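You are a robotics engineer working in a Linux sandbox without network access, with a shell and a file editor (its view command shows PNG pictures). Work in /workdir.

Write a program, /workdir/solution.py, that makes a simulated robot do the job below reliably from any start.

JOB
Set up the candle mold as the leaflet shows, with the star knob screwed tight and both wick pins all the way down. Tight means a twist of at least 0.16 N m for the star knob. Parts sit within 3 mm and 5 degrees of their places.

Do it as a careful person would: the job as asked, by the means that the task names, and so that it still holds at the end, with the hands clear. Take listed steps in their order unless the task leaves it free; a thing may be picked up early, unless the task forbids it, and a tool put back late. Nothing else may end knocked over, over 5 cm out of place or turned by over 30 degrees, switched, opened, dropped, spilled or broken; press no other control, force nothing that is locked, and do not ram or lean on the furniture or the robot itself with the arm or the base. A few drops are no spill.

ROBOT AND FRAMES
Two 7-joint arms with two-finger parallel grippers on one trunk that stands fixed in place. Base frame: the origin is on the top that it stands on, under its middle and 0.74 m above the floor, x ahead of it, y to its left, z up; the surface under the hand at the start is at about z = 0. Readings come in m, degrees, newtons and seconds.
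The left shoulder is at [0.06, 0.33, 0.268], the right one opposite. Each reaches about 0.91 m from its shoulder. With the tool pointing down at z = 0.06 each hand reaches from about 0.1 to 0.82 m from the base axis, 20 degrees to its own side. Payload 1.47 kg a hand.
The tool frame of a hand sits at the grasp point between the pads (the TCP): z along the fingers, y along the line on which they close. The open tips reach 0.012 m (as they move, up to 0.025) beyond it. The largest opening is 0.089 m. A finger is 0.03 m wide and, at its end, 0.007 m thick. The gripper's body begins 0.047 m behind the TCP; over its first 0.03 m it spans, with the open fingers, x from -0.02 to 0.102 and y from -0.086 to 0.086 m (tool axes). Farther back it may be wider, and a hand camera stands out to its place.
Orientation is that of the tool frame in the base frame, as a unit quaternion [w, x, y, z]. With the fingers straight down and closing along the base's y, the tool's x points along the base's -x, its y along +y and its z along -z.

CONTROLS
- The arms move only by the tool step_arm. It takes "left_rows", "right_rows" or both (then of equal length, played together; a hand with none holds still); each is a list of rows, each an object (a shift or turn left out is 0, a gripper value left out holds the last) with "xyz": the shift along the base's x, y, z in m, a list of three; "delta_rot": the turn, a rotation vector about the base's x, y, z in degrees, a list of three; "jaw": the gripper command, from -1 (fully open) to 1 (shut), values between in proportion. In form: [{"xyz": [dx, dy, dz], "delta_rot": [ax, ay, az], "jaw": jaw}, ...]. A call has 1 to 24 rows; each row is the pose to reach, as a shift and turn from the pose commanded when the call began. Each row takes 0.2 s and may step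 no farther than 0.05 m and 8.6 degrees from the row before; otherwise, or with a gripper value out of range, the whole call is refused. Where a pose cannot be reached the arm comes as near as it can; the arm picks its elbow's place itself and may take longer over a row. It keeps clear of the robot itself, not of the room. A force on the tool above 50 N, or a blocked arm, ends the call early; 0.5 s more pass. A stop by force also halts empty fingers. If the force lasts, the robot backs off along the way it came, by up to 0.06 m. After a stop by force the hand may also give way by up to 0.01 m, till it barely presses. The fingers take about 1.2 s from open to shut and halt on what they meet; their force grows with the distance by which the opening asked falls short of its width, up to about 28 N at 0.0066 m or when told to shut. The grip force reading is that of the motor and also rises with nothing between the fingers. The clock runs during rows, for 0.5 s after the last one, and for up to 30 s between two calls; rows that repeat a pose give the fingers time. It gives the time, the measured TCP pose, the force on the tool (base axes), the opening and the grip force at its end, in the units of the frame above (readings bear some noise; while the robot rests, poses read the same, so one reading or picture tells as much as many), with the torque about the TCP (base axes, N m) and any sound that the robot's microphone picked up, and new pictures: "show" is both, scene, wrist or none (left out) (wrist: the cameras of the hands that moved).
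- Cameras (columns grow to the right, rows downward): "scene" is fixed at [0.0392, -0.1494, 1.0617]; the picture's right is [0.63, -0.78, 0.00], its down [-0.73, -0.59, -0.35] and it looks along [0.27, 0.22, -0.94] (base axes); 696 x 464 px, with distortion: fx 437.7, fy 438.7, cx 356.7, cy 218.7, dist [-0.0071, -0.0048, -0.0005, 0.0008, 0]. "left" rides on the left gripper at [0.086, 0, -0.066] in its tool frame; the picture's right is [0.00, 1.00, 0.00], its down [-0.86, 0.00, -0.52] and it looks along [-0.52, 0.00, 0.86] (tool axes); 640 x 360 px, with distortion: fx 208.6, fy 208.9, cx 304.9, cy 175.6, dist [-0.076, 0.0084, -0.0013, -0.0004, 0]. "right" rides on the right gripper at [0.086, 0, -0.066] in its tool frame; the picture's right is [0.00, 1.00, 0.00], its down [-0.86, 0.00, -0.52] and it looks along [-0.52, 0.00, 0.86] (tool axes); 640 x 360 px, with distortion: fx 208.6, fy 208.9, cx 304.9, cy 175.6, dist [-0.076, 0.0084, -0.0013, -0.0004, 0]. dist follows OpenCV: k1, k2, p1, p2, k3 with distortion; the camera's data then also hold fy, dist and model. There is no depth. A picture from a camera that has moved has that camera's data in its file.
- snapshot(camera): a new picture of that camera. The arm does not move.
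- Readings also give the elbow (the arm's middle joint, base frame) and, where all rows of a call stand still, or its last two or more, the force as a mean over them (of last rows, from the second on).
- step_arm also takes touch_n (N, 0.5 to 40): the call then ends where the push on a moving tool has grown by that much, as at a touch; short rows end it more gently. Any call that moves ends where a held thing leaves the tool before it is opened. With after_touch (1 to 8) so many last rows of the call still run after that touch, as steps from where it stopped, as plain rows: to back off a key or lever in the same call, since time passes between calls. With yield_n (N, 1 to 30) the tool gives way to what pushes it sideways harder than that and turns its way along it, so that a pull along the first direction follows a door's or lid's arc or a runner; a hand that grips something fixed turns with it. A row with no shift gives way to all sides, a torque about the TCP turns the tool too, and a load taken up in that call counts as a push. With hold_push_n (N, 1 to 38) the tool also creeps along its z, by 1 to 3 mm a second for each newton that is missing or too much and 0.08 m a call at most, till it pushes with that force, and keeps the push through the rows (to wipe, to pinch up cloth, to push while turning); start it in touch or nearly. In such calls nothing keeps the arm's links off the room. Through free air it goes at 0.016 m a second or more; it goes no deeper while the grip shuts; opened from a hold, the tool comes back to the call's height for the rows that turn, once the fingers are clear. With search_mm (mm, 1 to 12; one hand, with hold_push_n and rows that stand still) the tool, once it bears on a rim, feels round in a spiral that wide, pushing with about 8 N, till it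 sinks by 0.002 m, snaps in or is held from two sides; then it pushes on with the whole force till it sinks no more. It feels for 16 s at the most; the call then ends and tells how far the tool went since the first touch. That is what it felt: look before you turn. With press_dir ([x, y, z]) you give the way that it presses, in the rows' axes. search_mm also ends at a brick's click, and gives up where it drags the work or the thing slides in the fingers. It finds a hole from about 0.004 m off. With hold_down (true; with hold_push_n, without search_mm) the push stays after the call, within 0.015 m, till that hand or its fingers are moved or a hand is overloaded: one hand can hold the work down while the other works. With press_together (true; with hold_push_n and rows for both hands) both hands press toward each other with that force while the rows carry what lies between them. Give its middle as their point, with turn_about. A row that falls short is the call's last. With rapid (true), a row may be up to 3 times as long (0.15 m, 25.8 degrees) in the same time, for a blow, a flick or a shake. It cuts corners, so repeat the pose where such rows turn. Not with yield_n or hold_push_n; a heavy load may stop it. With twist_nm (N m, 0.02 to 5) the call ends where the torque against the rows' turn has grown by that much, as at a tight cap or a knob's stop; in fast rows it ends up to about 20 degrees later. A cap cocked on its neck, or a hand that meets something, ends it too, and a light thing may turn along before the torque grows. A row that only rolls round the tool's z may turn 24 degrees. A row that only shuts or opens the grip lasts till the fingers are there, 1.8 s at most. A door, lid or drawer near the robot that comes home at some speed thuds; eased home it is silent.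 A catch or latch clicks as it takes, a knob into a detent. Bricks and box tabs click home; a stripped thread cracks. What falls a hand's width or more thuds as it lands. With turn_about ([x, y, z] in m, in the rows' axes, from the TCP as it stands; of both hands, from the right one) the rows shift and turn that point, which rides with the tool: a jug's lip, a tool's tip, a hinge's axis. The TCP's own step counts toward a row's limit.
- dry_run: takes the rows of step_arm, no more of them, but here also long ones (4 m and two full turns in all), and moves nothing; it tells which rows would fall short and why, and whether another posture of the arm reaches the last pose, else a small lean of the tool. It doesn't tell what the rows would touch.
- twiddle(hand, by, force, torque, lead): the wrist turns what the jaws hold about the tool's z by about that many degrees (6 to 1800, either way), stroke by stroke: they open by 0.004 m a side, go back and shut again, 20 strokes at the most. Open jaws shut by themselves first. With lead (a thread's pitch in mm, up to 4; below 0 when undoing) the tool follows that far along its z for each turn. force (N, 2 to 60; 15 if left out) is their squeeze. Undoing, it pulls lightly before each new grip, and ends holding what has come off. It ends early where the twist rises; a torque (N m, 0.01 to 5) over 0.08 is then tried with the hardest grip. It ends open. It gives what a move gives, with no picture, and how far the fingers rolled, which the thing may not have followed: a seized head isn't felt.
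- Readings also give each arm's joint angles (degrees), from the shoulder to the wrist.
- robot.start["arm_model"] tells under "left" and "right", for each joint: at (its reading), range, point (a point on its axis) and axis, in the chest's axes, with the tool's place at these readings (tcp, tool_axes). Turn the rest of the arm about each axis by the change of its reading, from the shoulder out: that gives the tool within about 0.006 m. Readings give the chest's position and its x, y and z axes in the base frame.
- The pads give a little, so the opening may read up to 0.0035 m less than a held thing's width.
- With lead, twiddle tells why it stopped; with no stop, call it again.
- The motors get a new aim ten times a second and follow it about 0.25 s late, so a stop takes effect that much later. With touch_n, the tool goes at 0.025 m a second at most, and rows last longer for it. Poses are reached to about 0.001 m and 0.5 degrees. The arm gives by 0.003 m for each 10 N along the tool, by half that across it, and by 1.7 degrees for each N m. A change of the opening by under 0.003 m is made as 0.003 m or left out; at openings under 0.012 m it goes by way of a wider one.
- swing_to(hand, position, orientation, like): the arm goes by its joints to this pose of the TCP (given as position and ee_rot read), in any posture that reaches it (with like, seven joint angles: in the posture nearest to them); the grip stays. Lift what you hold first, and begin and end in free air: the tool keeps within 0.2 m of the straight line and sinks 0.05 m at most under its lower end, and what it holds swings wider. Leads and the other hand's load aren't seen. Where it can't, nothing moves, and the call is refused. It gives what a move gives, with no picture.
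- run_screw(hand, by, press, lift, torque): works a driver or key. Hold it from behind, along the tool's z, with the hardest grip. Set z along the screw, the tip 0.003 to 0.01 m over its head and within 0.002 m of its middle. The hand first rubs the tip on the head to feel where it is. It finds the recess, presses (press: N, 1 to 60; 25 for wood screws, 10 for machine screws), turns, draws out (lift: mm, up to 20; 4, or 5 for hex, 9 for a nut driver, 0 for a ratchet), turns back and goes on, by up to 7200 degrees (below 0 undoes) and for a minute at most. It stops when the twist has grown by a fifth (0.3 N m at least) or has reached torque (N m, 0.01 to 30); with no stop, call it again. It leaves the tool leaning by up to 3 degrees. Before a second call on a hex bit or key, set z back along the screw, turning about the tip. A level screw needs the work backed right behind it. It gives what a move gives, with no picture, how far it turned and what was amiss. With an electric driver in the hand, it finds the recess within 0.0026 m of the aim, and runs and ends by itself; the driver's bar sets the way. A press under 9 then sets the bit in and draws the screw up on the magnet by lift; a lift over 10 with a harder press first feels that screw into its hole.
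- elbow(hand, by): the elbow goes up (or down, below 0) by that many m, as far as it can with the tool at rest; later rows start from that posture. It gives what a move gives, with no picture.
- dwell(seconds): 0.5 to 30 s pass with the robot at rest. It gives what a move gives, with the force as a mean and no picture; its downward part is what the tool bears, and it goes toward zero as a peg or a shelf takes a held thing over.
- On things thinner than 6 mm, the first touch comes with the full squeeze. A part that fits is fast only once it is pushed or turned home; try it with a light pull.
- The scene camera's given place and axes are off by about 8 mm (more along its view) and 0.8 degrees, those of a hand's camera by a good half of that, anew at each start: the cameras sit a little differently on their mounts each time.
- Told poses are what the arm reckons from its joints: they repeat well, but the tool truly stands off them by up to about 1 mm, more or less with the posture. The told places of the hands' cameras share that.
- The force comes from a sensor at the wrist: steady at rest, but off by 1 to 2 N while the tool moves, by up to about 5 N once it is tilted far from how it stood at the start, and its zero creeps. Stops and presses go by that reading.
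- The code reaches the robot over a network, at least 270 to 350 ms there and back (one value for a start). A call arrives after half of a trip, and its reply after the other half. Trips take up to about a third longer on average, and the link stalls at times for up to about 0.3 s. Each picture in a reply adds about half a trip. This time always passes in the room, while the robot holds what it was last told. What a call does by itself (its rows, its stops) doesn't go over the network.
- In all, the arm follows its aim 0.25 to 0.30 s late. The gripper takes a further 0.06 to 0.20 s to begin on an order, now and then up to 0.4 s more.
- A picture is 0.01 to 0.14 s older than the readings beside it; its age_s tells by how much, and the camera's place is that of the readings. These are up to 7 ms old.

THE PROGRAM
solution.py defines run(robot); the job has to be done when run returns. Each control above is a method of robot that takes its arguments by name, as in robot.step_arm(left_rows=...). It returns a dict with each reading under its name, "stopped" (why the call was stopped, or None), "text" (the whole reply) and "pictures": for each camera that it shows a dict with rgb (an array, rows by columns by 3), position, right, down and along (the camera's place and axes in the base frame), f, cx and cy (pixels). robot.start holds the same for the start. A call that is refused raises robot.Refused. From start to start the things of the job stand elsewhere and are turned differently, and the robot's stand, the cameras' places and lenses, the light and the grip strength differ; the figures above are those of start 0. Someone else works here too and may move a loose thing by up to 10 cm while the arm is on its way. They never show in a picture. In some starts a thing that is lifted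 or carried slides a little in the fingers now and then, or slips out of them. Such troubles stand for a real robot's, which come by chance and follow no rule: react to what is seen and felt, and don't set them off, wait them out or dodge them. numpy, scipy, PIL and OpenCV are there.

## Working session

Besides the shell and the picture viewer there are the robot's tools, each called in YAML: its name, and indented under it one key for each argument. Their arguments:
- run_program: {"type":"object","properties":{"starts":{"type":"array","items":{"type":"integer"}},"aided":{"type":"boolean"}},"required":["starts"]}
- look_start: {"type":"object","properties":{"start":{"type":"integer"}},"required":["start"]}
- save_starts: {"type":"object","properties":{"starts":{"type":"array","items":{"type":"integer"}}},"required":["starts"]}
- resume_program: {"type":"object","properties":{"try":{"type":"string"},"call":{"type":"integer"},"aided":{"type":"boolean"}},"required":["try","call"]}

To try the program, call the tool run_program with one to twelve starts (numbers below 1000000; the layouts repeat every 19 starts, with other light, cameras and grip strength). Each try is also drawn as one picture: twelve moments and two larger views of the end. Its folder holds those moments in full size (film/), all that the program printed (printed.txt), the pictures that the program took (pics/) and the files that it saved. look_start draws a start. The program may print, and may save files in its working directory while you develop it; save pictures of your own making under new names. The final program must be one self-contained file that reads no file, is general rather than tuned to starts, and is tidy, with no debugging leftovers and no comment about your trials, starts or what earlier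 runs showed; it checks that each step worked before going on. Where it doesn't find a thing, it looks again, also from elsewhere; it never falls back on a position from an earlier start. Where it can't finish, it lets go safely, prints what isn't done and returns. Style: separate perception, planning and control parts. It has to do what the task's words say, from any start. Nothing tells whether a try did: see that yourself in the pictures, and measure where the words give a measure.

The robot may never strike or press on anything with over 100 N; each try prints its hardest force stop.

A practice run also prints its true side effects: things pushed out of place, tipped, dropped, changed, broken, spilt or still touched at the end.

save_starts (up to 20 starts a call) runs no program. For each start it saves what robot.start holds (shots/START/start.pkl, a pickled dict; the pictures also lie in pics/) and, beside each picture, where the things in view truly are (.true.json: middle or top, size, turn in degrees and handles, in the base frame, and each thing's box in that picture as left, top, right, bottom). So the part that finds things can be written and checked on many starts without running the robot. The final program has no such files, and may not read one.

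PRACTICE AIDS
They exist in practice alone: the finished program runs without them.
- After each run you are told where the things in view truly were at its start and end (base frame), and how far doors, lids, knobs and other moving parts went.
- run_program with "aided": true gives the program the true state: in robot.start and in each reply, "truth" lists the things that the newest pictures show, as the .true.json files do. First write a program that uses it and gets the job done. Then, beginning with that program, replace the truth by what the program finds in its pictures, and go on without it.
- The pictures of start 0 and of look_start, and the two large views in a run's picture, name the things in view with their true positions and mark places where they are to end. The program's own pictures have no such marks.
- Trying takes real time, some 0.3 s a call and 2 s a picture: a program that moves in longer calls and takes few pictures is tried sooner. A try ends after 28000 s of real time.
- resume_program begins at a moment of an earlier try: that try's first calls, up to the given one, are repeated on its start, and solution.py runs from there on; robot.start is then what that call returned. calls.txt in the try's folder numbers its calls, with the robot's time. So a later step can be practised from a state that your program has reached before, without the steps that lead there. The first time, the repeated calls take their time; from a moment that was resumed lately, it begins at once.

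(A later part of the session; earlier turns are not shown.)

```bash
cd /workdir; python3 -c "
import json,pickle
for i in range(19,39):
    try: t=json.load(open(f'shots/{i}/pics/000_scene.true.json'))
    except: continue
    s=pickle.load(open(f'shots/{i}/start.pkl','rb'))
    print('---',i,i%19,s['left_position'],s['right_position'],s['pictures']['scene']['position'],s['pictures']['scene']['f'],s['pictures']['left']['f'],s['pictures']['left']['dist'],s['pictures']['left']['rgb'].shape,s['pictures']['scene']['rgb'].shape)
    print('   ',' | '.join(x['name'].split()[-1]+str(x['centre'])+' %d %d'%(x['yaw'],x['tilt']) for x in t['things'] if x['name'].split()[-1] in('base','knob','tube','seal')))
"
python3 -c "
import pickle,numpy as np
for i in range(19):
    try: s=pickle.load(open(f'/workdir/shots/{i}/start.pkl','rb'))
    except: continue
    for h in ['left','right']:
        p=s['pictures'][h]
        print(i,h,p['f'],p.get('fy'),p['cx'],p['cy'],p.get('dist'),p.get('model'),p['rgb'].shape,(p['position']-s[h+'_position']).round(4),p['along'],s['arm_model'][h]['point'][0], s[h+'_opening'])
"
```

```text
--- 19 0 [0.3432, 0.1882, 0.3706] [0.3826, -0.0835, 0.3636] [-0.1285 -0.0266  1.006 ] 620.6 208.6 [-0.076   0.0084 -0.0013 -0.0004  0.    ] (360, 640, 3) (464, 696, 3)
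    base[0.261, 0.128, 0.062] -85 0 | seal[0.205, 0.283, 0.018] -90 0 | tube[0.265, 0.37, 0.052] -90 0 | seal[0.201, -0.083, 0.018] -90 0 | tube[0.382, -0.258, 0.025] 7 90 | knob[0.19, -0.202, 0.021] 169 0
--- 20 1 [0.4021, 0.2287, 0.2895] [0.3632, -0.146, 0.3118] [1.1474 0.3516 1.1412] 645.9 208.6 [-0.076   0.0084 -0.0013 -0.0004  0.    ] (360, 640, 3) (464, 696, 3)
    base[0.509, 0.045, 0.062] -179 0 | seal[0.683, 0.095, 0.018] 180 0 | tube[0.77, 0.035, 0.052] 180 0 | seal[0.31, 0.101, 0.018] 179 0 | tube[0.211, 0.101, 0.052] 158 0 | knob[0.213, -0.003, 0.021] -21 0
--- 21 2 [0.4338, 0.1622, 0.3039] [0.4338, -0.3308, 0.3035] [-0.4737 -0.303   0.8126] 645.9 208.6 [-0.076   0.0084 -0.0013 -0.0004  0.    ] (360, 640, 3) (464, 696, 3)
    base[0.493, -0.043, 0.062] 7 0 | seal[0.317, -0.095, 0.018] 0 0 | tube[0.23, -0.035, 0.052] 0 0 | seal[0.7, 0.029, 0.018] 94 0 | tube[0.778, -0.114, 0.052] -131 0 | knob[0.764, 0.008, 0.021] 58 0
--- 22 3 [0.376, 0.1087, 0.3205] [0.5487, -0.3302, 0.3209] [ 0.0649 -0.3493  0.8975] 484.5 208.6 [-0.076   0.0084 -0.0013 -0.0004  0.    ] (360, 640, 3) (464, 696, 3)
    base[0.48, -0.043, 0.062] 2 0 | seal[0.267, -0.095, 0.018] 0 0 | tube[0.18, -0.035, 0.052] 0 0 | seal[0.662, -0.084, 0.018] 120 0 | tube[0.811, -0.157, 0.024] -129 90 | knob[0.702, 0.044, 0.021] -121 0
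--- 23 4 [0.4467, 0.1182, 0.2671] [0.4342, -0.3298, 0.2673] [ 1.2262 -0.4755  0.6359] 645.9 208.6 [-0.076   0.0084 -0.0013 -0.0004  0.    ] (360, 640, 3) (464, 696, 3)
    base[0.48, -0.054, 0.062] -18 0 | seal[0.317, -0.095, 0.018] 0 0 | tube[0.23, -0.035, 0.052] 0 0 | seal[0.712, -0.091, 0.018] 142 0 | tube[0.846, 0.093, 0.025] -48 90 | knob[0.691, 0.026, 0.021] -131 0
--- 24 5 [0.4479, 0.2914, 0.2747] [0.3672, -0.1351, 0.3259] [1.289  0.5039 0.9644] 645.9 208.6 [-0.076   0.0084 -0.0013 -0.0004  0.    ] (360, 640, 3) (464, 696, 3)
    base[0.52, 0.053, 0.062] -177 0 | seal[0.683, 0.095, 0.018] 180 0 | tube[0.77, 0.035, 0.052] 180 0 | seal[0.317, 0.095, 0.018] 180 0 | tube[0.224, 0.114, 0.052] 38 0 | knob[0.243, -0.039, 0.021] -128 0
--- 25 6 [0.424, 0.1849, 0.295] [0.3923, -0.2459, 0.3265] [-0.0734 -0.4076  0.7212] 637.5 208.6 [-0.076   0.0084 -0.0013 -0.0004  0.    ] (360, 640, 3) (464, 696, 3)
    base[0.517, -0.05, 0.062] -5 0 | seal[0.317, -0.095, 0.018] 0 0 | tube[0.23, -0.035, 0.052] 0 0 | seal[0.719, -0.111, 0.018] -151 0 | tube[0.792, 0.02, 0.052] 162 0 | knob[0.725, 0.026, 0.021] 9 0
--- 26 7 [0.3732, 0.2736, 0.2969] [0.3723, -0.1219, 0.3279] [-0.1067 -0.3401  0.8465] 469.9 208.6 [-0.076   0.0084 -0.0013 -0.0004  0.    ] (360, 640, 3) (464, 696, 3)
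    base[0.25, 0.12, 0.062] -63 0 | seal[0.205, 0.283, 0.018] -90 0 | tube[0.265, 0.37, 0.052] -90 0 | seal[0.177, -0.169, 0.018] -154 0 | tube[0.252, -0.175, 0.052] 81 0 | knob[0.224, -0.094, 0.021] -164 0
--- 27 8 [0.3917, 0.246, 0.317] [0.45, -0.1066, 0.2682] [-0.5322  1.1478  1.1846] 645.9 208.6 [-0.076   0.0084 -0.0013 -0.0004  0.    ] (360, 640, 3) (464, 696, 3)
    base[0.25, 0.118, 0.062] -73 0 | seal[0.205, 0.283, 0.018] -90 0 | tube[0.265, 0.37, 0.052] -90 0 | seal[0.163, -0.13, 0.018] 144 24 | tube[0.377, -0.259, 0.024] -147 90 | knob[0.34, -0.111, 0.021] -33 0
--- 28 9 [0.3752, 0.1123, 0.3437] [0.6652, -0.3298, 0.2165] [-0.1441 -0.345   0.6269] 569.8 208.6 [-0.076   0.0084 -0.0013 -0.0004  0.    ] (360, 640, 3) (464, 696, 3)
    base[0.488, -0.04, 0.062] -27 0 | seal[0.317, -0.095, 0.018] 0 0 | tube[0.23, -0.035, 0.052] 0 0 | seal[0.683, -0.095, 0.018] 0 0 | tube[0.805, 0.018, 0.052] -86 0 | knob[0.725, 0.028, 0.021] 0 0
--- 29 10 [0.3609, 0.1525, 0.366] [0.3664, -0.137, 0.3624] [-0.0785 -0.1089  0.9794] 645.9 208.6 [-0.076   0.0084 -0.0013 -0.0004  0.    ] (360, 640, 3) (464, 696, 3)
    base[0.26, 0.125, 0.062] -113 0 | seal[0.205, 0.283, 0.018] -90 0 | tube[0.265, 0.37, 0.052] -90 0 | seal[0.363, -0.201, 0.016] 103 17 | tube[0.246, -0.267, 0.024] -179 90 | knob[0.169, -0.191, 0.021] 149 0
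--- 30 11 [0.4296, 0.1725, 0.2693] [0.4298, -0.1726, 0.2813] [ 1.0464 -0.4002  0.7161] 571.3 208.6 [-0.076   0.0084 -0.0013 -0.0004  0.    ] (360, 640, 3) (464, 696, 3)
    base[0.482, -0.049, 0.062] 1 0 | seal[0.317, -0.095, 0.018] 0 0 | tube[0.23, -0.035, 0.052] 0 0 | seal[0.727, -0.124, 0.018] 59 0 | tube[0.743, -0.033, 0.052] 50 0 | knob[0.762, 0.043, 0.021] 101 0
--- 32 13 [0.4378, 0.1506, 0.2962] [0.4113, -0.2126, 0.29] [ 1.1474 -0.5846  1.0878] 645.9 208.6 [-0.076   0.0084 -0.0013 -0.0004  0.    ] (360, 640, 3) (464, 696, 3)
    base[0.487, -0.044, 0.062] -22 0 | seal[0.317, -0.095, 0.018] 0 0 | tube[0.23, -0.035, 0.052] 0 0 | seal[0.708, -0.127, 0.018] 100 0 | tube[0.711, 0.034, 0.052] 6 0 | knob[0.822, 0.026, 0.014] 127 54
--- 33 14 [0.3869, 0.2539, 0.3466] [0.3787, -0.0996, 0.2907] [-0.1223 -0.339   0.9169] 546.6 208.6 [-0.076   0.0084 -0.0013 -0.0004  0.    ] (360, 640, 3) (464, 696, 3)
    base[0.251, 0.115, 0.062] -73 0 | seal[0.205, 0.283, 0.018] -90 0 | tube[0.265, 0.37, 0.052] -90 0 | seal[0.158, -0.104, 0.016] -31 18 | tube[0.418, -0.203, 0.024] -100 90 | knob[0.265, -0.193, 0.021] -7 0
--- 34 15 [0.3962, 0.2382, 0.3286] [0.3821, -0.086, 0.3093] [-0.0402  0.1034  1.0547] 645.9 208.6 [-0.076   0.0084 -0.0013 -0.0004  0.    ] (360, 640, 3) (464, 696, 3)
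    base[0.25, 0.124, 0.062] -84 0 | seal[0.205, 0.283, 0.018] -90 0 | tube[0.265, 0.37, 0.052] -90 0 | seal[0.156, -0.143, 0.016] -137 17 | tube[0.338, -0.263, 0.024] 3 90 | knob[0.261, -0.199, 0.021] -120 0
--- 35 16 [0.3268, 0.2159, 0.3686] [0.4332, -0.1627, 0.2967] [1.183  0.3968 1.1071] 645.9 208.6 [-0.076   0.0084 -0.0013 -0.0004  0.    ] (360, 640, 3) (464, 696, 3)
    base[0.492, 0.036, 0.062] -178 0 | seal[0.683, 0.095, 0.018] 180 0 | tube[0.77, 0.035, 0.052] 180 0 | seal[0.297, 0.144, 0.015] 101 17 | tube[0.263, 0.054, 0.052] 125 0 | knob[0.203, -0.026, 0.021] -68 0
--- 36 17 [0.3808, 0.0926, 0.3229] [0.4205, -0.1924, 0.2794] [ 1.17   -0.5125  0.6759] 627.0 208.6 [-0.076   0.0084 -0.0013 -0.0004  0.    ] (360, 640, 3) (464, 696, 3)
    base[0.475, -0.052, 0.062] -2 0 | seal[0.317, -0.095, 0.018] 0 0 | tube[0.23, -0.035, 0.052] 0 0 | seal[0.683, -0.095, 0.018] 0 0 | tube[0.874, -0.002, 0.024] -85 90 | knob[0.75, -0.069, 0.021] -73 0
--- 37 18 [0.412, 0.2115, 0.2882] [0.3672, -0.1358, 0.3099] [-0.0693  0.7466  0.66  ] 645.9 208.6 [-0.076   0.0084 -0.0013 -0.0004  0.    ] (360, 640, 3) (464, 696, 3)
    base[0.256, 0.129, 0.062] -80 0 | seal[0.205, 0.283, 0.018] -90 0 | tube[0.265, 0.37, 0.052] -90 0 | seal[0.161, -0.202, 0.018] -91 0 | tube[0.285, -0.209, 0.052] 106 0 | knob[0.377, -0.106, 0.016] 104 90
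--- 38 0 [0.367, 0.282, 0.3065] [0.445, -0.1275, 0.2679] [-0.1078  0.48    0.8937] 637.4 208.6 [-0.076   0.0084 -0.0013 -0.0004  0.    ] (360, 640, 3) (464, 696, 3)
    base[0.261, 0.128, 0.062] -85 0 | seal[0.205, 0.283, 0.018] -90 0 | tube[0.265, 0.37, 0.052] -90 0 | seal[0.201, -0.083, 0.018] -90 0 | tube[0.382, -0.258, 0.025] 7 90 | knob[0.19, -0.202, 0.021] 169 0
0 left 208.6 208.9 304.9 175.6 [-0.076   0.0084 -0.0013 -0.0004  0.    ] radial (360, 640, 3) [-0.0856  0.001   0.0648] [ 0.5201 -0.0026 -0.8541] [0.06, 0.33, 0.0] 0.0887
0 right 208.6 208.9 304.9 175.6 [-0.076   0.0084 -0.0013 -0.0004  0.    ] radial (360, 640, 3) [-0.0865 -0.0012  0.068 ] [ 0.5191 -0.0015 -0.8547] [0.06, -0.33, 0.0] 0.0887
1 left 208.6 208.9 304.9 175.6 [-0.076   0.0084 -0.0013 -0.0004  0.    ] radial (360, 640, 3) [-0.0872  0.0006  0.0651] [ 5.181e-01  1.000e-04 -8.553e-01] [0.06, 0.33, 0.0] 0.0887
1 right 208.6 208.9 304.9 175.6 [-0.076   0.0084 -0.0013 -0.0004  0.    ] radial (360, 640, 3) [-0.0853 -0.0001  0.0677] [ 5.176e-01  5.000e-04 -8.557e-01] [0.06, -0.33, 0.0] 0.0887
2 left 208.6 208.9 304.9 175.6 [-0.076   0.0084 -0.0013 -0.0004  0.    ] radial (360, 640, 3) [-0.0864 -0.0008  0.0654] [ 0.5187  0.0015 -0.8549] [0.06, 0.33, 0.0] 0.0887
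2 right 208.6 208.9 304.9 175.6 [-0.076   0.0084 -0.0013 -0.0004  0.    ] radial (360, 640, 3) [-0.0872  0.0013  0.0676] [ 5.190e-01  1.000e-04 -8.548e-01] [0.06, -0.33, 0.0] 0.0887
3 left 208.6 208.9 304.9 175.6 [-0.076   0.0084 -0.0013 -0.0004  0.    ] radial (360, 640, 3) [-0.0864 -0.0011  0.0653] [ 0.5157  0.0017 -0.8568] [0.06, 0.33, 0.0] 0.0888
3 right 208.6 208.9 304.9 175.6 [-0.076   0.0084 -0.0013 -0.0004  0.    ] radial (360, 640, 3) [-0.087   0.0013  0.0677] [ 5.169e-01  4.000e-04 -8.561e-01] [0.06, -0.33, 0.0] 0.0888
4 left 208.6 208.9 304.9 175.6 [-0.076   0.0084 -0.0013 -0.0004  0.    ] radial (360, 640, 3) [-0.087  -0.0008  0.0654] [ 0.5171 -0.     -0.8559] [0.06, 0.33, 0.0] 0.0887
4 right 208.6 208.9 304.9 175.6 [-0.076   0.0084 -0.0013 -0.0004  0.    ] radial (360, 640, 3) [-0.0859  0.0013  0.0677] [ 0.5166 -0.0025 -0.8563] [0.06, -0.33, 0.0] 0.0887
5 left 208.6 208.9 304.9 175.6 [-0.076   0.0084 -0.0013 -0.0004  0.    ] radial (360, 640, 3) [-0.086  -0.0003  0.0653] [ 5.157e-01 -5.000e-04 -8.568e-01] [0.06, 0.33, 0.0] 0.0888
5 right 208.6 208.9 304.9 175.6 [-0.076   0.0084 -0.0013 -0.0004  0.    ] radial (360, 640, 3) [-0.0873 -0.0001  0.0675] [ 5.152e-01 -8.000e-04 -8.571e-01] [0.06, -0.33, 0.0] 0.0888
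6 left 208.6 208.9 304.9 175.6 [-0.076   0.0084 -0.0013 -0.0004  0.    ] radial (360, 640, 3) [-0.0854 -0.0002  0.0649] [ 5.178e-01 -3.000e-04 -8.555e-01] [0.06, 0.33, 0.0] 0.089
6 right 208.6 208.9 304.9 175.6 [-0.076   0.0084 -0.0013 -0.0004  0.    ] radial (360, 640, 3) [-0.0879 -0.0005  0.068 ] [ 0.5174 -0.0015 -0.8558] [0.06, -0.33, 0.0] 0.089
7 left 208.6 208.9 304.9 175.6 [-0.076   0.0084 -0.0013 -0.0004  0.    ] radial (360, 640, 3) [-0.0858  0.0006  0.0654] [ 5.156e-01 -7.000e-04 -8.568e-01] [0.06, 0.33, 0.0] 0.0889
7 right 208.6 208.9 304.9 175.6 [-0.076   0.0084 -0.0013 -0.0004  0.    ] radial (360, 640, 3) [-0.0868 -0.0011  0.0675] [ 5.172e-01  7.000e-04 -8.559e-01] [0.06, -0.33, 0.0] 0.0889
8 left 208.6 208.9 304.9 175.6 [-0.076   0.0084 -0.0013 -0.0004  0.    ] radial (360, 640, 3) [-0.0857 -0.0006  0.0654] [ 5.177e-01  1.000e-04 -8.556e-01] [0.06, 0.33, 0.0] 0.089
8 right 208.6 208.9 304.9 175.6 [-0.076   0.0084 -0.0013 -0.0004  0.    ] radial (360, 640, 3) [-0.0875 -0.0004  0.0673] [ 5.189e-01 -8.000e-04 -8.549e-01] [0.06, -0.33, 0.0] 0.089
9 left 208.6 208.9 304.9 175.6 [-0.076   0.0084 -0.0013 -0.0004  0.    ] radial (360, 640, 3) [-0.0864  0.0005  0.0653] [ 5.158e-01  8.000e-04 -8.567e-01] [0.06, 0.33, 0.0] 0.0889
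9 right 208.6 208.9 304.9 175.6 [-0.076   0.0084 -0.0013 -0.0004  0.    ] radial (360, 640, 3) [-0.0862 -0.0012  0.0672] [ 0.5192 -0.0012 -0.8546] [0.06, -0.33, 0.0] 0.0889
10 left 208.6 208.9 304.9 175.6 [-0.076   0.0084 -0.0013 -0.0004  0.    ] radial (360, 640, 3) [-0.086   0.001   0.0652] [ 0.5181 -0.0025 -0.8553] [0.06, 0.33, 0.0] 0.0888
10 right 208.6 208.9 304.9 175.6 [-0.076   0.0084 -0.0013 -0.0004  0.    ] radial (360, 640, 3) [-0.086  -0.0014  0.0668] [ 5.162e-01  8.000e-04 -8.565e-01] [0.06, -0.33, 0.0] 0.0888
11 left 208.6 208.9 304.9 175.6 [-0.076   0.0084 -0.0013 -0.0004  0.    ] radial (360, 640, 3) [-0.0856  0.0006  0.0654] [ 5.175e-01  3.000e-04 -8.557e-01] [0.06, 0.33, 0.0] 0.0889
11 right 208.6 208.9 304.9 175.6 [-0.076   0.0084 -0.0013 -0.0004  0.    ] radial (360, 640, 3) [-0.0865 -0.0013  0.068 ] [ 5.154e-01 -1.000e-04 -8.570e-01] [0.06, -0.33, 0.0] 0.0889
13 left 208.6 208.9 304.9 175.6 [-0.076   0.0084 -0.0013 -0.0004  0.    ] radial (360, 640, 3) [-0.0873 -0.0002  0.065 ] [ 0.5174 -0.0013 -0.8557] [0.06, 0.33, 0.0] 0.089
13 right 208.6 208.9 304.9 175.6 [-0.076   0.0084 -0.0013 -0.0004  0.    ] radial (360, 640, 3) [-0.0857  0.0011  0.0678] [ 0.5178 -0.0011 -0.8555] [0.06, -0.33, 0.0] 0.089
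14 left 208.6 208.9 304.9 175.6 [-0.076   0.0084 -0.0013 -0.0004  0.    ] radial (360, 640, 3) [-0.0874 -0.0004  0.065 ] [ 0.5163  0.0027 -0.8564] [0.06, 0.33, 0.0] 0.0889
14 right 208.6 208.9 304.9 175.6 [-0.076   0.0084 -0.0013 -0.0004  0.    ] radial (360, 640, 3) [-0.0855  0.0007  0.0674] [ 5.181e-01  5.000e-04 -8.554e-01] [0.06, -0.33, 0.0] 0.0889
15 left 208.6 208.9 304.9 175.6 [-0.076   0.0084 -0.0013 -0.0004  0.    ] radial (360, 640, 3) [-0.0869 -0.0012  0.0651] [ 0.5177  0.001  -0.8556] [0.06, 0.33, 0.0] 0.0888
15 right 208.6 208.9 304.9 175.6 [-0.076   0.0084 -0.0013 -0.0004  0.    ] radial (360, 640, 3) [-0.0867  0.0011  0.0674] [ 5.162e-01  5.000e-04 -8.565e-01] [0.06, -0.33, 0.0] 0.0888
16 left 208.6 208.9 304.9 175.6 [-0.076   0.0084 -0.0013 -0.0004  0.    ] radial (360, 640, 3) [-0.0873  0.      0.0653] [ 0.5167 -0.0011 -0.8562] [0.06, 0.33, 0.0] 0.0889
16 right 208.6 208.9 304.9 175.6 [-0.076   0.0084 -0.0013 -0.0004  0.    ] radial (360, 640, 3) [-0.0853  0.0007  0.0678] [ 5.173e-01  7.000e-04 -8.558e-01] [0.06, -0.33, 0.0] 0.0889
17 left 208.6 208.9 304.9 175.6 [-0.076   0.0084 -0.0013 -0.0004  0.    ] radial (360, 640, 3) [-0.0874 -0.0002  0.0655] [ 5.176e-01 -3.000e-04 -8.556e-01] [0.06, 0.33, 0.0] 0.0889
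17 right 208.6 208.9 304.9 175.6 [-0.076   0.0084 -0.0013 -0.0004  0.    ] radial (360, 640, 3) [-0.0855  0.0005  0.0675] [ 5.169e-01 -2.000e-04 -8.561e-01] [0.06, -0.33, 0.0] 0.0889
18 left 208.6 208.9 304.9 175.6 [-0.076   0.0084 -0.0013 -0.0004  0.    ] radial (360, 640, 3) [-0.0875  0.0006  0.0651] [ 5.166e-01  6.000e-04 -8.561e-01] [0.06, 0.33, 0.0] 0.0888
18 right 208.6 208.9 304.9 175.6 [-0.076   0.0084 -0.0013 -0.0004  0.    ] radial (360, 640, 3) [-0.0855  0.0002  0.0678] [ 5.169e-01  5.000e-04 -8.560e-01] [0.06, -0.33, 0.0] 0.0888
```

```bash
mkdir -p /workdir/dev && cd /workdir && cat > dev/xlib.py <<'EOF'
import numpy as np, pickle, os, sys, time
from scipy.spatial.transform import Rotation as Rot
def quat2R(q): return Rot.from_quat([q[1],q[2],q[3],q[0]]).as_matrix()
def R2quat(R):
    x,y,z,w=Rot.from_matrix(R).as_quat(); return [float(w),float(x),float(y),float(z)]
def down(yaw,pitch=0.0):
    """yaw: heading of the tool's x. pitch: turn about tool y (positive: fingers toward +x of the tool)"""
    c,s=np.cos(np.radians(yaw)),np.sin(np.radians(yaw))
    R=np.array([[c,s,0],[s,-c,0],[0,0,-1.0]])
    return R@Rot.from_euler('y',pitch,degrees=True).as_matrix()
class X:
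    def __init__(s,robot):
        s.r=robot; s.last=robot.start; s.log=[]
    def pose(s,h): return np.array(s.last[h+'_position']),quat2R(s.last[h+'_ee_rot'])
    def call(s,name,**k):
        out=getattr(s.r,name)(**k)
        if 'left_position' in out: s.last=out
        return out
    def move(s,h,p=None,R=None,jaw=None,step=0.04,ang=8.0,hold=0,**k):
        p0,R0=s.pose(h)
        p=p0 if p is None else np.array(p,float); R=R0 if R is None else R
        d=p-p0; w=Rot.from_matrix(R@R0.T).as_rotvec(degrees=True)
        n=int(max(1,np.ceil(np.linalg.norm(d)/step),np.ceil(np.linalg.norm(w)/ang)))
        done=0
        while done<n:
            m=min(24-hold,n-done)
            rows=[{'xyz':(d*(i+1)/n).tolist(),'delta_rot':(w*(i+1)/n).tolist()} for i in range(m)]
            rows+=[dict(rows[-1]) for _ in range(hold)]
            if jaw is not None:
                for r in rows: r['jaw']=jaw
            out=s.call('step_arm',**{h+'_rows':rows},**k); done+=m
            if out['stopped']: print('STOP',out['stopped']); break
        return out
    def swing(s,h,p,R,like=None):
        k={} if like is None else {'like':like}
        return s.call('swing_to',hand=h,position=list(map(float,p)),orientation=R2quat(R),**k)
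    def snap(s,cam,tag=''):
        out=s.call('snapshot',camera=cam); out['tag']=tag; s.log.append(out); return out
    def save(s,name='log.pkl'): pickle.dump(s.log,open(name,'wb'))
    def show(s,h,tag=''):
        o=s.last
        print(tag,'t',o['time_s'],o[h+'_position'],o[h+'_ee_rot'],'F',o[h+'_contact_force'],'T',o[h+'_ft_torque'],'open',o[h+'_opening'],o[h+'_grasp_force'],o[h+'_joint angles'],o['stopped'])
EOF
cat > dev/e1.py <<'EOF'
def run(robot):
    print(os.getcwd(), os.listdir('.'), sys.version)
    x=X(robot)
    print(robot.start.get('truth'))
    h='left'
    t=time.time()
    o=x.swing(h,[0.33,0.2,0.33],down(0)); print(o['text']); print(o.keys())
    for yaw,p in [(0,[0.26,0.128,0.3]),(0,[0.26,0.128,0.18]),(0,[0.26,0.08,0.14]),(-60,[0.26,0.128,0.18]),(-90,[0.26,0.128,0.18]),(-90,[0.22,0.28,0.2]),(-90,[0.205,0.283,0.07]),(-90,[0.205,0.283,0.2]),(0,[0.27,0.32,0.2]),(0,[0.33,0.32,0.2]),(0,[0.33,0.32,0.09]),(0,[0.33,0.32,0.25])]:
        x.move(h,p,down(yaw)); x.show(h)
        o=x.snap(h)
    print(o['text']); print(o.keys()); print(o.get('truth'))
    print(robot.dry_run(left_rows=[{'xyz':[0.7,0,0]}]))
    print(robot.dry_run(left_rows=[{'delta_rot':[0,0,170]},{'delta_rot':[0,0,300]}]))
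    print('real',time.time()-t)
    x.save()
EOF
cat dev/xlib.py dev/e1.py > solution.py
```

```text
(no output)
```

run_program:
  starts: [0]
  aided: true

```text
start 0: the program ran to its end; ended at 32 s after 27 calls; force stops 1, the hardest at 77 N; side effects: none; picture: runs/004_start0/film.png
truly, at the start (base frame, m): mold base middle [0.261, 0.128, 0.062], turned -85.0 degrees; mold seal middle [0.205, 0.283, 0.018], turned -90.0 degrees; mold tube middle [0.265, 0.37, 0.052], turned -90.0 degrees; wick pin middle [0.273, 0.281, 0.07], turned -90.0 degrees; mold seal middle [0.201, -0.083, 0.018], turned -90.0 degrees; mold tube middle [0.382, -0.258, 0.025], turned 7.0 degrees; wick pin middle [0.269, -0.081, 0.07], turned -90.0 degrees; mold yoke middle [0.332, 0.325, 0.018], turned -90.0 degrees; star knob middle [0.19, -0.202, 0.021], turned 169.0 degrees; candle mold leaflet middle [0.532, 0.119, 0.133], turned -82.0 degrees; yoke board middle [0.26, 0.325, 0.025], turned -90.0 degrees; star knob board middle [0.257, -0.125, 0.025], turned -90.0 degrees
truly, at the end (base frame, m): mold base middle [0.261, 0.128, 0.062], turned -85.0 degrees; mold seal middle [0.205, 0.284, 0.018], turned -90.0 degrees; mold tube middle [0.265, 0.37, 0.052], turned -90.0 degrees; wick pin middle [0.273, 0.282, 0.07], turned -91.0 degrees; mold seal middle [0.201, -0.083, 0.018], turned -90.0 degrees; mold tube middle [0.382, -0.258, 0.025], turned 7.0 degrees; wick pin middle [0.269, -0.081, 0.07], turned -90.0 degrees; mold yoke middle [0.332, 0.326, 0.018], turned -90.0 degrees; star knob middle [0.19, -0.202, 0.021], turned 169.0 degrees; yoke board middle [0.26, 0.326, 0.025], turned -90.0 degrees; candle mold leaflet middle [0.532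, 0.119, 0.133], turned -82.0 degrees; star knob board middle [0.257, -0.125, 0.025], turned -90.0 degrees
9], 'yaw': -90.0, 'tilt': 0, 'foot_top_z': [0.0, 0.049]}, {'name': 'candle mold leaflet', 'centre': [0.532, 0.119, 0.133], 'size': [0.42, 0.193, 0.265], 'yaw': -82.0, 'tilt': 0, 'foot_top_z': [0.0, 0.265]}, {'name': 'star knob board', 'centre': [0.257, -0.125, 0.025], 'size': [0.17, 0.19, 0.049], 'yaw': -90.0, 'tilt': 0, 'foot_top_z': [0.0, 0.049]}], 'pictures': {}}
{'stopped': None, 'text': 'left hand would fall short: row 2 (row 2: joint 2, 7 at its end (1 is at the shoulder); short by 0.001 m and 39.0 degrees; another posture of the arm reaches the last pose)', 'left hand would fall short': 'row 2 (row 2: joint 2, 7 at its end (1 is at the shoulder); short by 0.001 m and 39.0 degrees; another posture of the arm reaches the last pose)', 'truth': [{'name': 'mold base', 'centre': [0.261, 0.128, 0.062], 'size': [0.17, 0.076, 0.124], 'yaw': -85.0, 'tilt': 0, 'foot_top_z': [0.0, 0.124]}, {'name': 'mold seal', 'centre': [0.205, 0.284, 0.018], 'size': [0.05, 0.05, 0.018], 'yaw': -90.0, 'tilt': 0, 'foot_top_z': [0.009, 0.027]}, {'name': 'mold tube', 'centre': [0.265, 0.37, 0.052], 'size': [0.049, 0.049, 0.085], 'yaw': -90.0, 'tilt': 0, 'foot_top_z': [0.009, 0.094]}, {'name': 'wick pin', 'centre': [0.273, 0.282, 0.07], 'size': [0.014, 0.014, 0.118], 'yaw': -91.0, 'tilt': 2, 'foot_top_z': [0.011, 0.129]}, {'name': 'mold seal', 'centre': [0.201, -0.083, 0.018], 'size': [0.05, 0.05, 0.018], 'yaw': -90.0, 'tilt': 0, 'foot_top_z': [0.009, 0.027]}, {'name': 'mold tube', 'centre': [0.382, -0.258, 0.025], 'size': [0.049, 0.049, 0.085], 'yaw': 7.0, 'tilt': 90, 'foot_top_z': [-0.005, 0.054]}, {'name': 'wick pin', 'centre': [0.269, -0.081, 0.07], 'size': [0.014, 0.014, 0.118], 'yaw':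 -90.0, 'tilt': 1, 'foot_top_z': [0.011, 0.129]}, {'name': 'mold yoke', 'centre': [0.332, 0.326, 0.018], 'size': [0.146, 0.02, 0.018], 'yaw': -90.0, 'tilt': 0, 'foot_top_z': [0.009, 0.027]}, {'name': 'star knob', 'centre': [0.19, -0.202, 0.021], 'size': [0.036, 0.032, 0.023], 'yaw': 169.0, 'tilt': 0, 'foot_top_z': [0.009, 0.032]}, {'name': 'yoke board', 'centre': [0.26, 0.326, 0.025], 'size': [0.17, 0.19, 0.049], 'yaw': -90.0, 'tilt': 0, 'foot_top_z': [0.0, 0.049]}, {'name': 'candle mold leaflet', 'centre': [0.532, 0.119, 0.133], 'size': [0.42, 0.193, 0.265], 'yaw': -82.0, 'tilt': 0, 'foot_top_z': [0.0, 0.265]}, {'name': 'star knob board', 'centre': [0.257, -0.125, 0.025], 'size': [0.17, 0.19, 0.049], 'yaw': -90.0, 'tilt': 0, 'foot_top_z': [0.0, 0.049]}], 'pictures': {}}
real 118.17138075828552
```

```bash
cd /workdir; ls -R runs/004_start0; cut -c1-260 runs/004_start0/printed.txt; cat runs/004_start0/calls.txt | cut -c1-200 | head -40
```

```text
runs/004_start0:
calls.txt
film
film.png
log.pkl
pics
printed.txt
solution.py

runs/004_start0/film:
00_0s.png
01_5s.png
02_5s.png
03_12s.png
04_12s.png
05_19s.png
06_19s.png
07_24s.png
08_24s.png
09_30s.png
10_30s.png
11_32s.png

runs/004_start0/pics:
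000_left.json
000_left.png
000_right.json
000_right.png
000_scene.json
000_scene.png
004_left.json
004_left.png
006_left.json
006_left.png
008_left.json
008_left.png
011_left.json
011_left.png
013_left.json
013_left.png
015_left.json
015_left.png
018_left.json
018_left.png
020_left.json
020_left.png
023_left.json
023_left.png
025_left.json
025_left.png
027_left.json
027_left.png
030_left.json
030_left.png
/workdir/runs/004_start0 ['.link', 'solution.py', 'printed.txt', 'pics'] 3.13.15 (main, Aug  5 2026, 12:25:43) [GCC 15.3.0]
[{'name': 'mold base', 'centre': [0.261, 0.128, 0.062], 'size': [0.17, 0.076, 0.124], 'yaw': -85.0, 'tilt': 0, 'foot_top_z': [0.0, 0.124]}, {'name': 'mold seal', 'centre': [0.205, 0.283, 0.018], 'size': [0.05, 0.05, 0.018], 'yaw': -90.0, 'tilt': 0, 'foot_top_z
time_s: 3.5
left_position: [0.3301, 0.2002, 0.33]
left_ee_rot: [0.001, 1.0, -0.002, 0.0]
left_contact_force: [0.2, 0.2, 0.0]
left_ft_torque: [-0.02, 0.04, 0.0]
left_opening: 0.0887
left_grasp_force: 0.2
left_joint angles: [34.3, -35.3, -6.2, 131.4, -3.5, 83.7, 29.4]
left_elbow: [-0.0418, 0.4059, 0.537]
right_position: [0.5019, -0.0833, 0.3482]
right_ee_rot: [0.0, 0.0, 1.0, 0.0]
right_contact_force: [0.1, 0.0, -0.1]
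right_ft_torque: [0.0, 0.01, 0.0]
right_opening: 0.0887
right_grasp_force: 0.0
right_joint angles: [6.9, 6.2, 24.0, 90.4, -2.5, 83.9, -148.9]
right_elbow: [0.1359, -0.2991, 0.5539]
chest position: [0.0001, -0.0, 0.2681]
chest axes: [[1.0, 0.0, 0.0], [0.0, 1.0, 0.0], [0.0, 0.0, 1.0]]
dict_keys(['stopped', 'text', 'time_s', 'left_position', 'left_ee_rot', 'left_contact_force', 'left_ft_torque', 'left_opening', 'left_grasp_force', 'left_joint angles', 'left_elbow', 'right_position', 'right_ee_rot', 'right_contact_force', 'right_ft_torque', '
 t 5.1 [0.2596, 0.1277, 0.3] [-0.001, 1.0, 0.004, 0.0] F [0.3, -0.1, 0.0] T [0.01, 0.05, 0.0] open 0.0887 0.0 [38.0, -38.9, 5.5, 138.6, 3.4, 80.2, 42.1] None
 t 7.3 [0.2601, 0.1288, 0.1797] [-0.001, 1.0, -0.001, -0.001] F [-0.2, 0.0, 0.0] T [0.0, -0.02, 0.0] open 0.0887 0.0 [38.8, -35.1, 6.1, 156.2, 4.1, 58.9, 41.6] None
 t 9.0 [0.2601, 0.0792, 0.1401] [-0.002, 1.0, -0.001, -0.001] F [0.1, -0.1, -0.2] T [0.0, 0.01, 0.0] open 0.0887 0.2 [40.3, -22.2, 11.3, 153.9, 5.6, 48.2, 46.9] None
 t 12.0 [0.2596, 0.1282, 0.1799] [0.003, 0.865, -0.502, 0.002] F [0.1, 0.1, -0.1] T [-0.01, 0.02, 0.0] open 0.0887 0.0 [50.0, -35.5, -4.6, 156.5, -2.9, 58.5, -12.5] None
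 t 14.2 [0.2603, 0.1279, 0.1803] [0.001, 0.708, -0.706, -0.001] F [0.0, 0.0, 0.0] T [0.0, 0.01, 0.0] open 0.0887 0.1 [55.7, -35.3, -10.0, 155.9, -6.6, 59.2, -38.9] None
 t 16.4 [0.2198, 0.2803, 0.1996] [0.001, 0.709, -0.705, 0.001] F [0.1, -0.2, -0.1] T [0.04, 0.01, 0.0] open 0.0887 0.0 [40.9, -73.9, -18.0, 167.5, -17.1, 85.7, -52.6] None
STOP stopped in row 4 (left hand): the force on the tool passed its limit at 77 N (the readings are from after the stop); the commanded pose is now the measured one
 t 18.7 [0.2233, 0.282, 0.1275] [-0.02, 0.712, -0.7, 0.049] F [-1.4, -0.4, 2.0] T [-0.03, -0.09, -0.04] open 0.0897 0.4 [54.8, -98.6, -44.9, 180.1, -48.2, 93.4, -34.5] stopped in row 4 (left hand): the force on the tool passed its limit at 77 N (the readings a
 t 20.4 [0.2091, 0.2835, 0.1808] [0.001, 0.708, -0.706, 0.006] F [0.2, 0.2, 0.2] T [-0.05, 0.04, 0.01] open 0.0887 0.1 [65.2, -91.4, -34.3, 169.5, -34.9, 99.2, -30.5] None
 t 24.3 [0.2705, 0.32, 0.1998] [0.001, 1.0, 0.002, -0.002] F [0.3, -0.1, -0.1] T [0.01, 0.04, 0.0] open 0.0887 0.1 [42.5, -66.3, -31.8, 161.7, -28.9, 82.2, 33.1] None
 t 26.1 [0.3304, 0.3205, 0.1998] [-0.002, 1.0, 0.0, 0.001] F [0.0, 0.1, 0.0] T [-0.02, 0.0, 0.01] open 0.0887 0.1 [48.4, -52.1, -39.3, 153.8, -31.6, 73.6, 31.6] None
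 t 28.2 [0.3288, 0.3197, 0.0902] [0.001, 1.0, 0.0, 0.002] F [0.2, 0.1, -0.1] T [-0.01, 0.04, 0.01] open 0.0887 0.0 [48.7, -39.3, -53.3, 164.8, -41.8, 49.4, 32.7] None
 t 30.4 [0.3303, 0.3197, 0.2507] [0.001, 1.0, -0.001, 0.002] F [0.4, 0.1, 0.2] T [-0.01, 0.07, 0.0] open 0.0887 0.1 [49.4, -53.2, -34.9, 146.9, -27.6, 81.6, 30.9] None
taken
dict_keys(['stopped', 'text', 'taken', 'truth', 'pictures', 'tag'])
[{'name': 'mold base', 'centre': [0.261, 0.128, 0.062], 'size': [0.17, 0.076, 0.124], 'yaw': -85.0, 'tilt': 0, 'foot_top_z': [0.0, 0.124]}, {'name': 'mold seal', 'centre': [0.205, 0.284, 0.018], 'size': [0.05, 0.05, 0.018], 'yaw': -90.0, 'tilt': 0, 'foot_top_z
{'stopped': None, 'text': 'left hand would fall short: row 1 (row 1: the arm is stretched; short by 0.288 m and 0.0 degrees; no clear posture reaches the last pose from here)', 'left hand would fall short': 'row 1 (row 1: the arm is stretched; short by 0.288 m
{'stopped': None, 'text': 'left hand would fall short: row 2 (row 2: joint 2, 7 at its end (1 is at the shoulder); short by 0.001 m and 39.0 degrees; another posture of the arm reaches the last pose)', 'left hand would fall short': 'row 2 (row 2: joint 2, 7 at
real 118.17138075828552
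1 3.5 s swing_to
2 5.1 s step_arm
3 5.4 s snapshot
4 7.3 s step_arm
5 7.6 s snapshot
6 9.0 s step_arm
7 9.4 s snapshot
8 12.0 s step_arm
9 12.3 s snapshot
10 14.2 s step_arm
11 14.5 s snapshot
12 16.4 s step_arm
13 16.7 s snapshot
14 18.7 s step_arm
15 19.0 s snapshot
16 20.4 s step_arm
17 20.9 s snapshot
18 24.3 s step_arm
19 24.6 s snapshot
20 26.1 s step_arm
21 26.4 s snapshot
22 28.2 s step_arm
23 28.6 s snapshot
24 30.4 s step_arm
25 30.7 s snapshot
26 31.2 s dry_run
27 31.5 s dry_run
```

View /workdir/runs/004_start0/film.png

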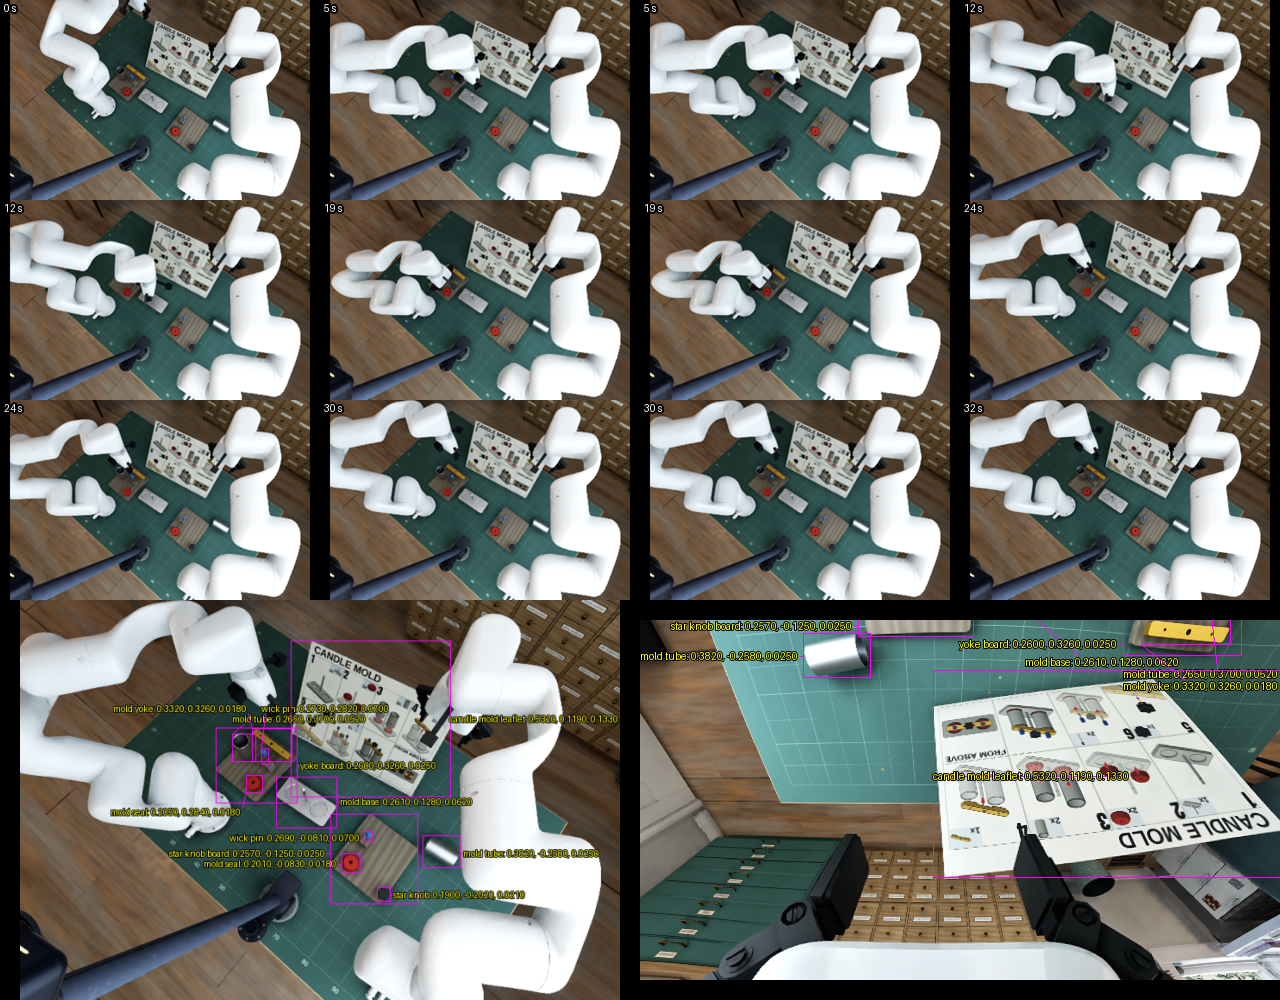

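```bash
cd /workdir; cat > dev/sheet.py <<'EOF'
import sys,cv2,numpy as np
def sheet(files,out,cols=2,scale=1.0,label=True):
    ims=[]
    for f in files:
        im=cv2.imread(f) if isinstance(f,str) else f.copy()
        if scale!=1: im=cv2.resize(im,None,fx=scale,fy=scale,interpolation=cv2.INTER_CUBIC if scale>1 else cv2.INTER_AREA)
        if isinstance(f,str) and label: cv2.putText(im,f.split('/')[-1][:-4],(5,15),0,0.5,(0,255,255),1)
        ims.append(im)
    H=max(i.shape[0] for i in ims); W=max(i.shape[1] for i in ims)
    ims=[cv2.copyMakeBorder(i,0,H-i.shape[0],0,W-i.shape[1],0) for i in ims]
    while len(ims)%cols: ims.append(np.zeros_like(ims[0]))
    cv2.imwrite(out,np.vstack([np.hstack(ims[i:i+cols]) for i in range(0,len(ims),cols)]))
if __name__=='__main__':
    sheet(sys.argv[4:],sys.argv[1],int(sys.argv[2]),float(sys.argv[3]))
EOF
python3 dev/sheet.py pics/a.png 2 1 runs/004_start0/pics/{004,006,008,011,013,015,023,027}_left.png
```

```text
(no output)
```

View /workdir/pics/a.png

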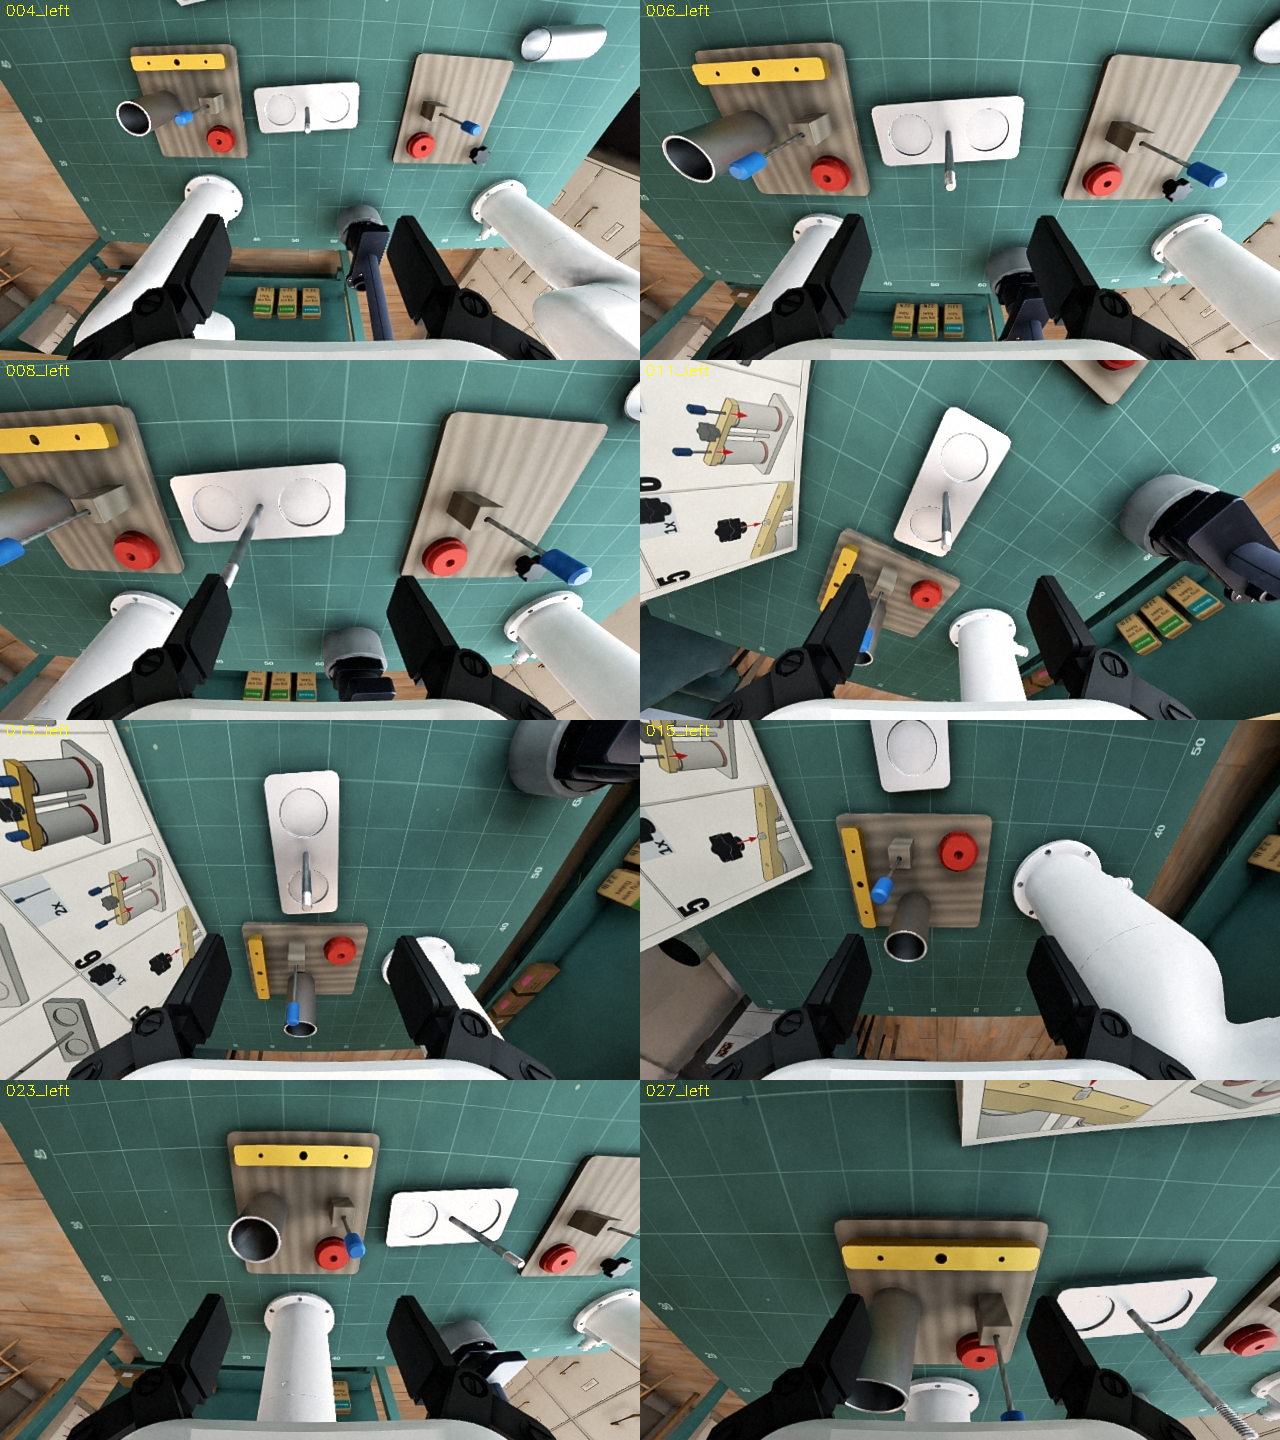

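```bash
cd /workdir; cat > dev/kin0.py <<'EOF'
import pickle,numpy as np
from scipy.spatial.transform import Rotation as Rot
np.set_printoptions(precision=4,suppress=True,linewidth=200)
for st in (0,3):
  s=pickle.load(open(f'shots/{st}/start.pkl','rb'))
  for h in ('left','right'):
    m=s['arm_model'][h]
    P=np.array(m['point']);A=np.array(m['axis']);q=np.array(m['at'])
    R=np.eye(3);t=np.zeros(3)
    print(h)
    for i in range(7):
        a=R@A[i];p=R@P[i]+t
        print(i,p,a)
        Ri=Rot.from_rotvec(-a/np.linalg.norm(a)*q[i],degrees=True).as_matrix()
        R=Ri@R;t=Ri@(t-p)+p
    print('tcp',R@np.array(m['tcp'])+t,(R@np.array(m['tool_axes']).T).T.round(3).tolist())
EOF
python3 dev/kin0.py; cat runs/004_start0/pics/004_left.json; python3 -c "
import pickle
l=pickle.load(open('/workdir/runs/004_start0/log.pkl','rb'))
print(l[0]['taken'],l[0]['text'],{k:v for k,v in l[0]['pictures']['left'].items() if k!='rgb'})"
```

```text
left
0 [0.06 0.33 0.  ] [ 0.  0. -1.]
1 [0.06 0.33 0.  ] [0. 1. 0.]
2 [0.0599 0.33   0.293 ] [ 0.0001 -0.     -1.    ]
3 [0.1124 0.33   0.293 ] [ 0.  1. -0.]
4 [0.0349 0.3301 0.6356] [ 0.0001  0.     -1.    ]
5 [0.0349 0.3301 0.6356] [0.0001 1.     0.    ]
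6 [-0.0411  0.3301  0.7325] [ 0.0002  0.     -1.    ]
tcp [-0.0412  0.33    0.8823] [[-1.0, 0.0, -0.0], [-0.0, -1.0, -0.0], [-0.0, -0.0, 1.0]]
right
0 [ 0.06 -0.33  0.  ] [0. 0. 1.]
1 [ 0.06 -0.33  0.  ] [-0.0001  1.      0.    ]
2 [ 0.06  -0.33   0.293] [-0.  0.  1.]
3 [ 0.1125 -0.33    0.2931] [-0.0001  1.     -0.    ]
4 [ 0.035  -0.33    0.6356] [-0.  0.  1.]
5 [ 0.035  -0.33    0.6356] [-0.  1. -0.]
6 [-0.041  -0.33    0.7325] [-0.0002  0.0001  1.    ]
tcp [-0.0411 -0.33    0.8823] [[-1.0, 0.0, -0.0], [-0.0, -1.0, 0.0], [-0.0, 0.0, 1.0]]
left
0 [0.06 0.33 0.  ] [ 0.  0. -1.]
1 [0.06 0.33 0.  ] [0. 1. 0.]
2 [0.06  0.33  0.293] [ 0.  0. -1.]
3 [0.1125 0.33   0.293 ] [ 0.0001  1.     -0.    ]
4 [0.035  0.33   0.6356] [ 0.0001 -0.0001 -1.    ]
5 [0.035  0.33   0.6356] [ 0.      1.     -0.0001]
6 [-0.041   0.3301  0.7325] [ 0.0002 -0.     -1.    ]
tcp [-0.0411  0.3301  0.8823] [[-1.0, 0.0, -0.0], [-0.0, -1.0, 0.0], [-0.0, 0.0, 1.0]]
right
0 [ 0.06 -0.33  0.  ] [0. 0. 1.]
1 [ 0.06 -0.33  0.  ] [0.0001 1.     0.    ]
2 [ 0.06  -0.33   0.293] [-0.  0.  1.]
3 [ 0.1126 -0.3299  0.293 ] [ 0.  1. -0.]
4 [ 0.035  -0.3299  0.6355] [ 0. -0.  1.]
5 [ 0.035  -0.3299  0.6355] [-0.  1. -0.]
6 [-0.041  -0.33    0.7325] [ 0.     -0.0001  1.    ]
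tcp [-0.041  -0.33    0.8823] [[-1.0, -0.0, 0.0], [0.0, -1.0, -0.0], [0.0, -0.0, 1.0]]
{"position": [0.3468, 0.1293, 0.365], "right": [0.006, -1.0, -0.0001], "down": [-0.8568, -0.0053, 0.5156], "along": [-0.5156, -0.0031, -0.8568], "f": 208.6, "cx": 304.9, "cy": 175.6, "fy": 208.9, "dist": [-0.076, 0.0084, -0.0013, -0.0004, 0], "model": "radial", "age_s": 0.022} taken {'position': array([0.3468, 0.1293, 0.365 ]), 'right': array([ 6.e-03, -1.e+00, -1.e-04]), 'down': array([-0.8568, -0.0053,  0.5156]), 'along': array([-0.5156, -0.0031, -0.8568]), 'f': 208.6, 'cx': 304.9, 'cy': 175.6, 'fy': 208.9, 'dist': array([-0.076 ,  0.0084, -0.0013, -0.0004,  0.    ]), 'model': 'radial', 'age_s': 0.022}
```

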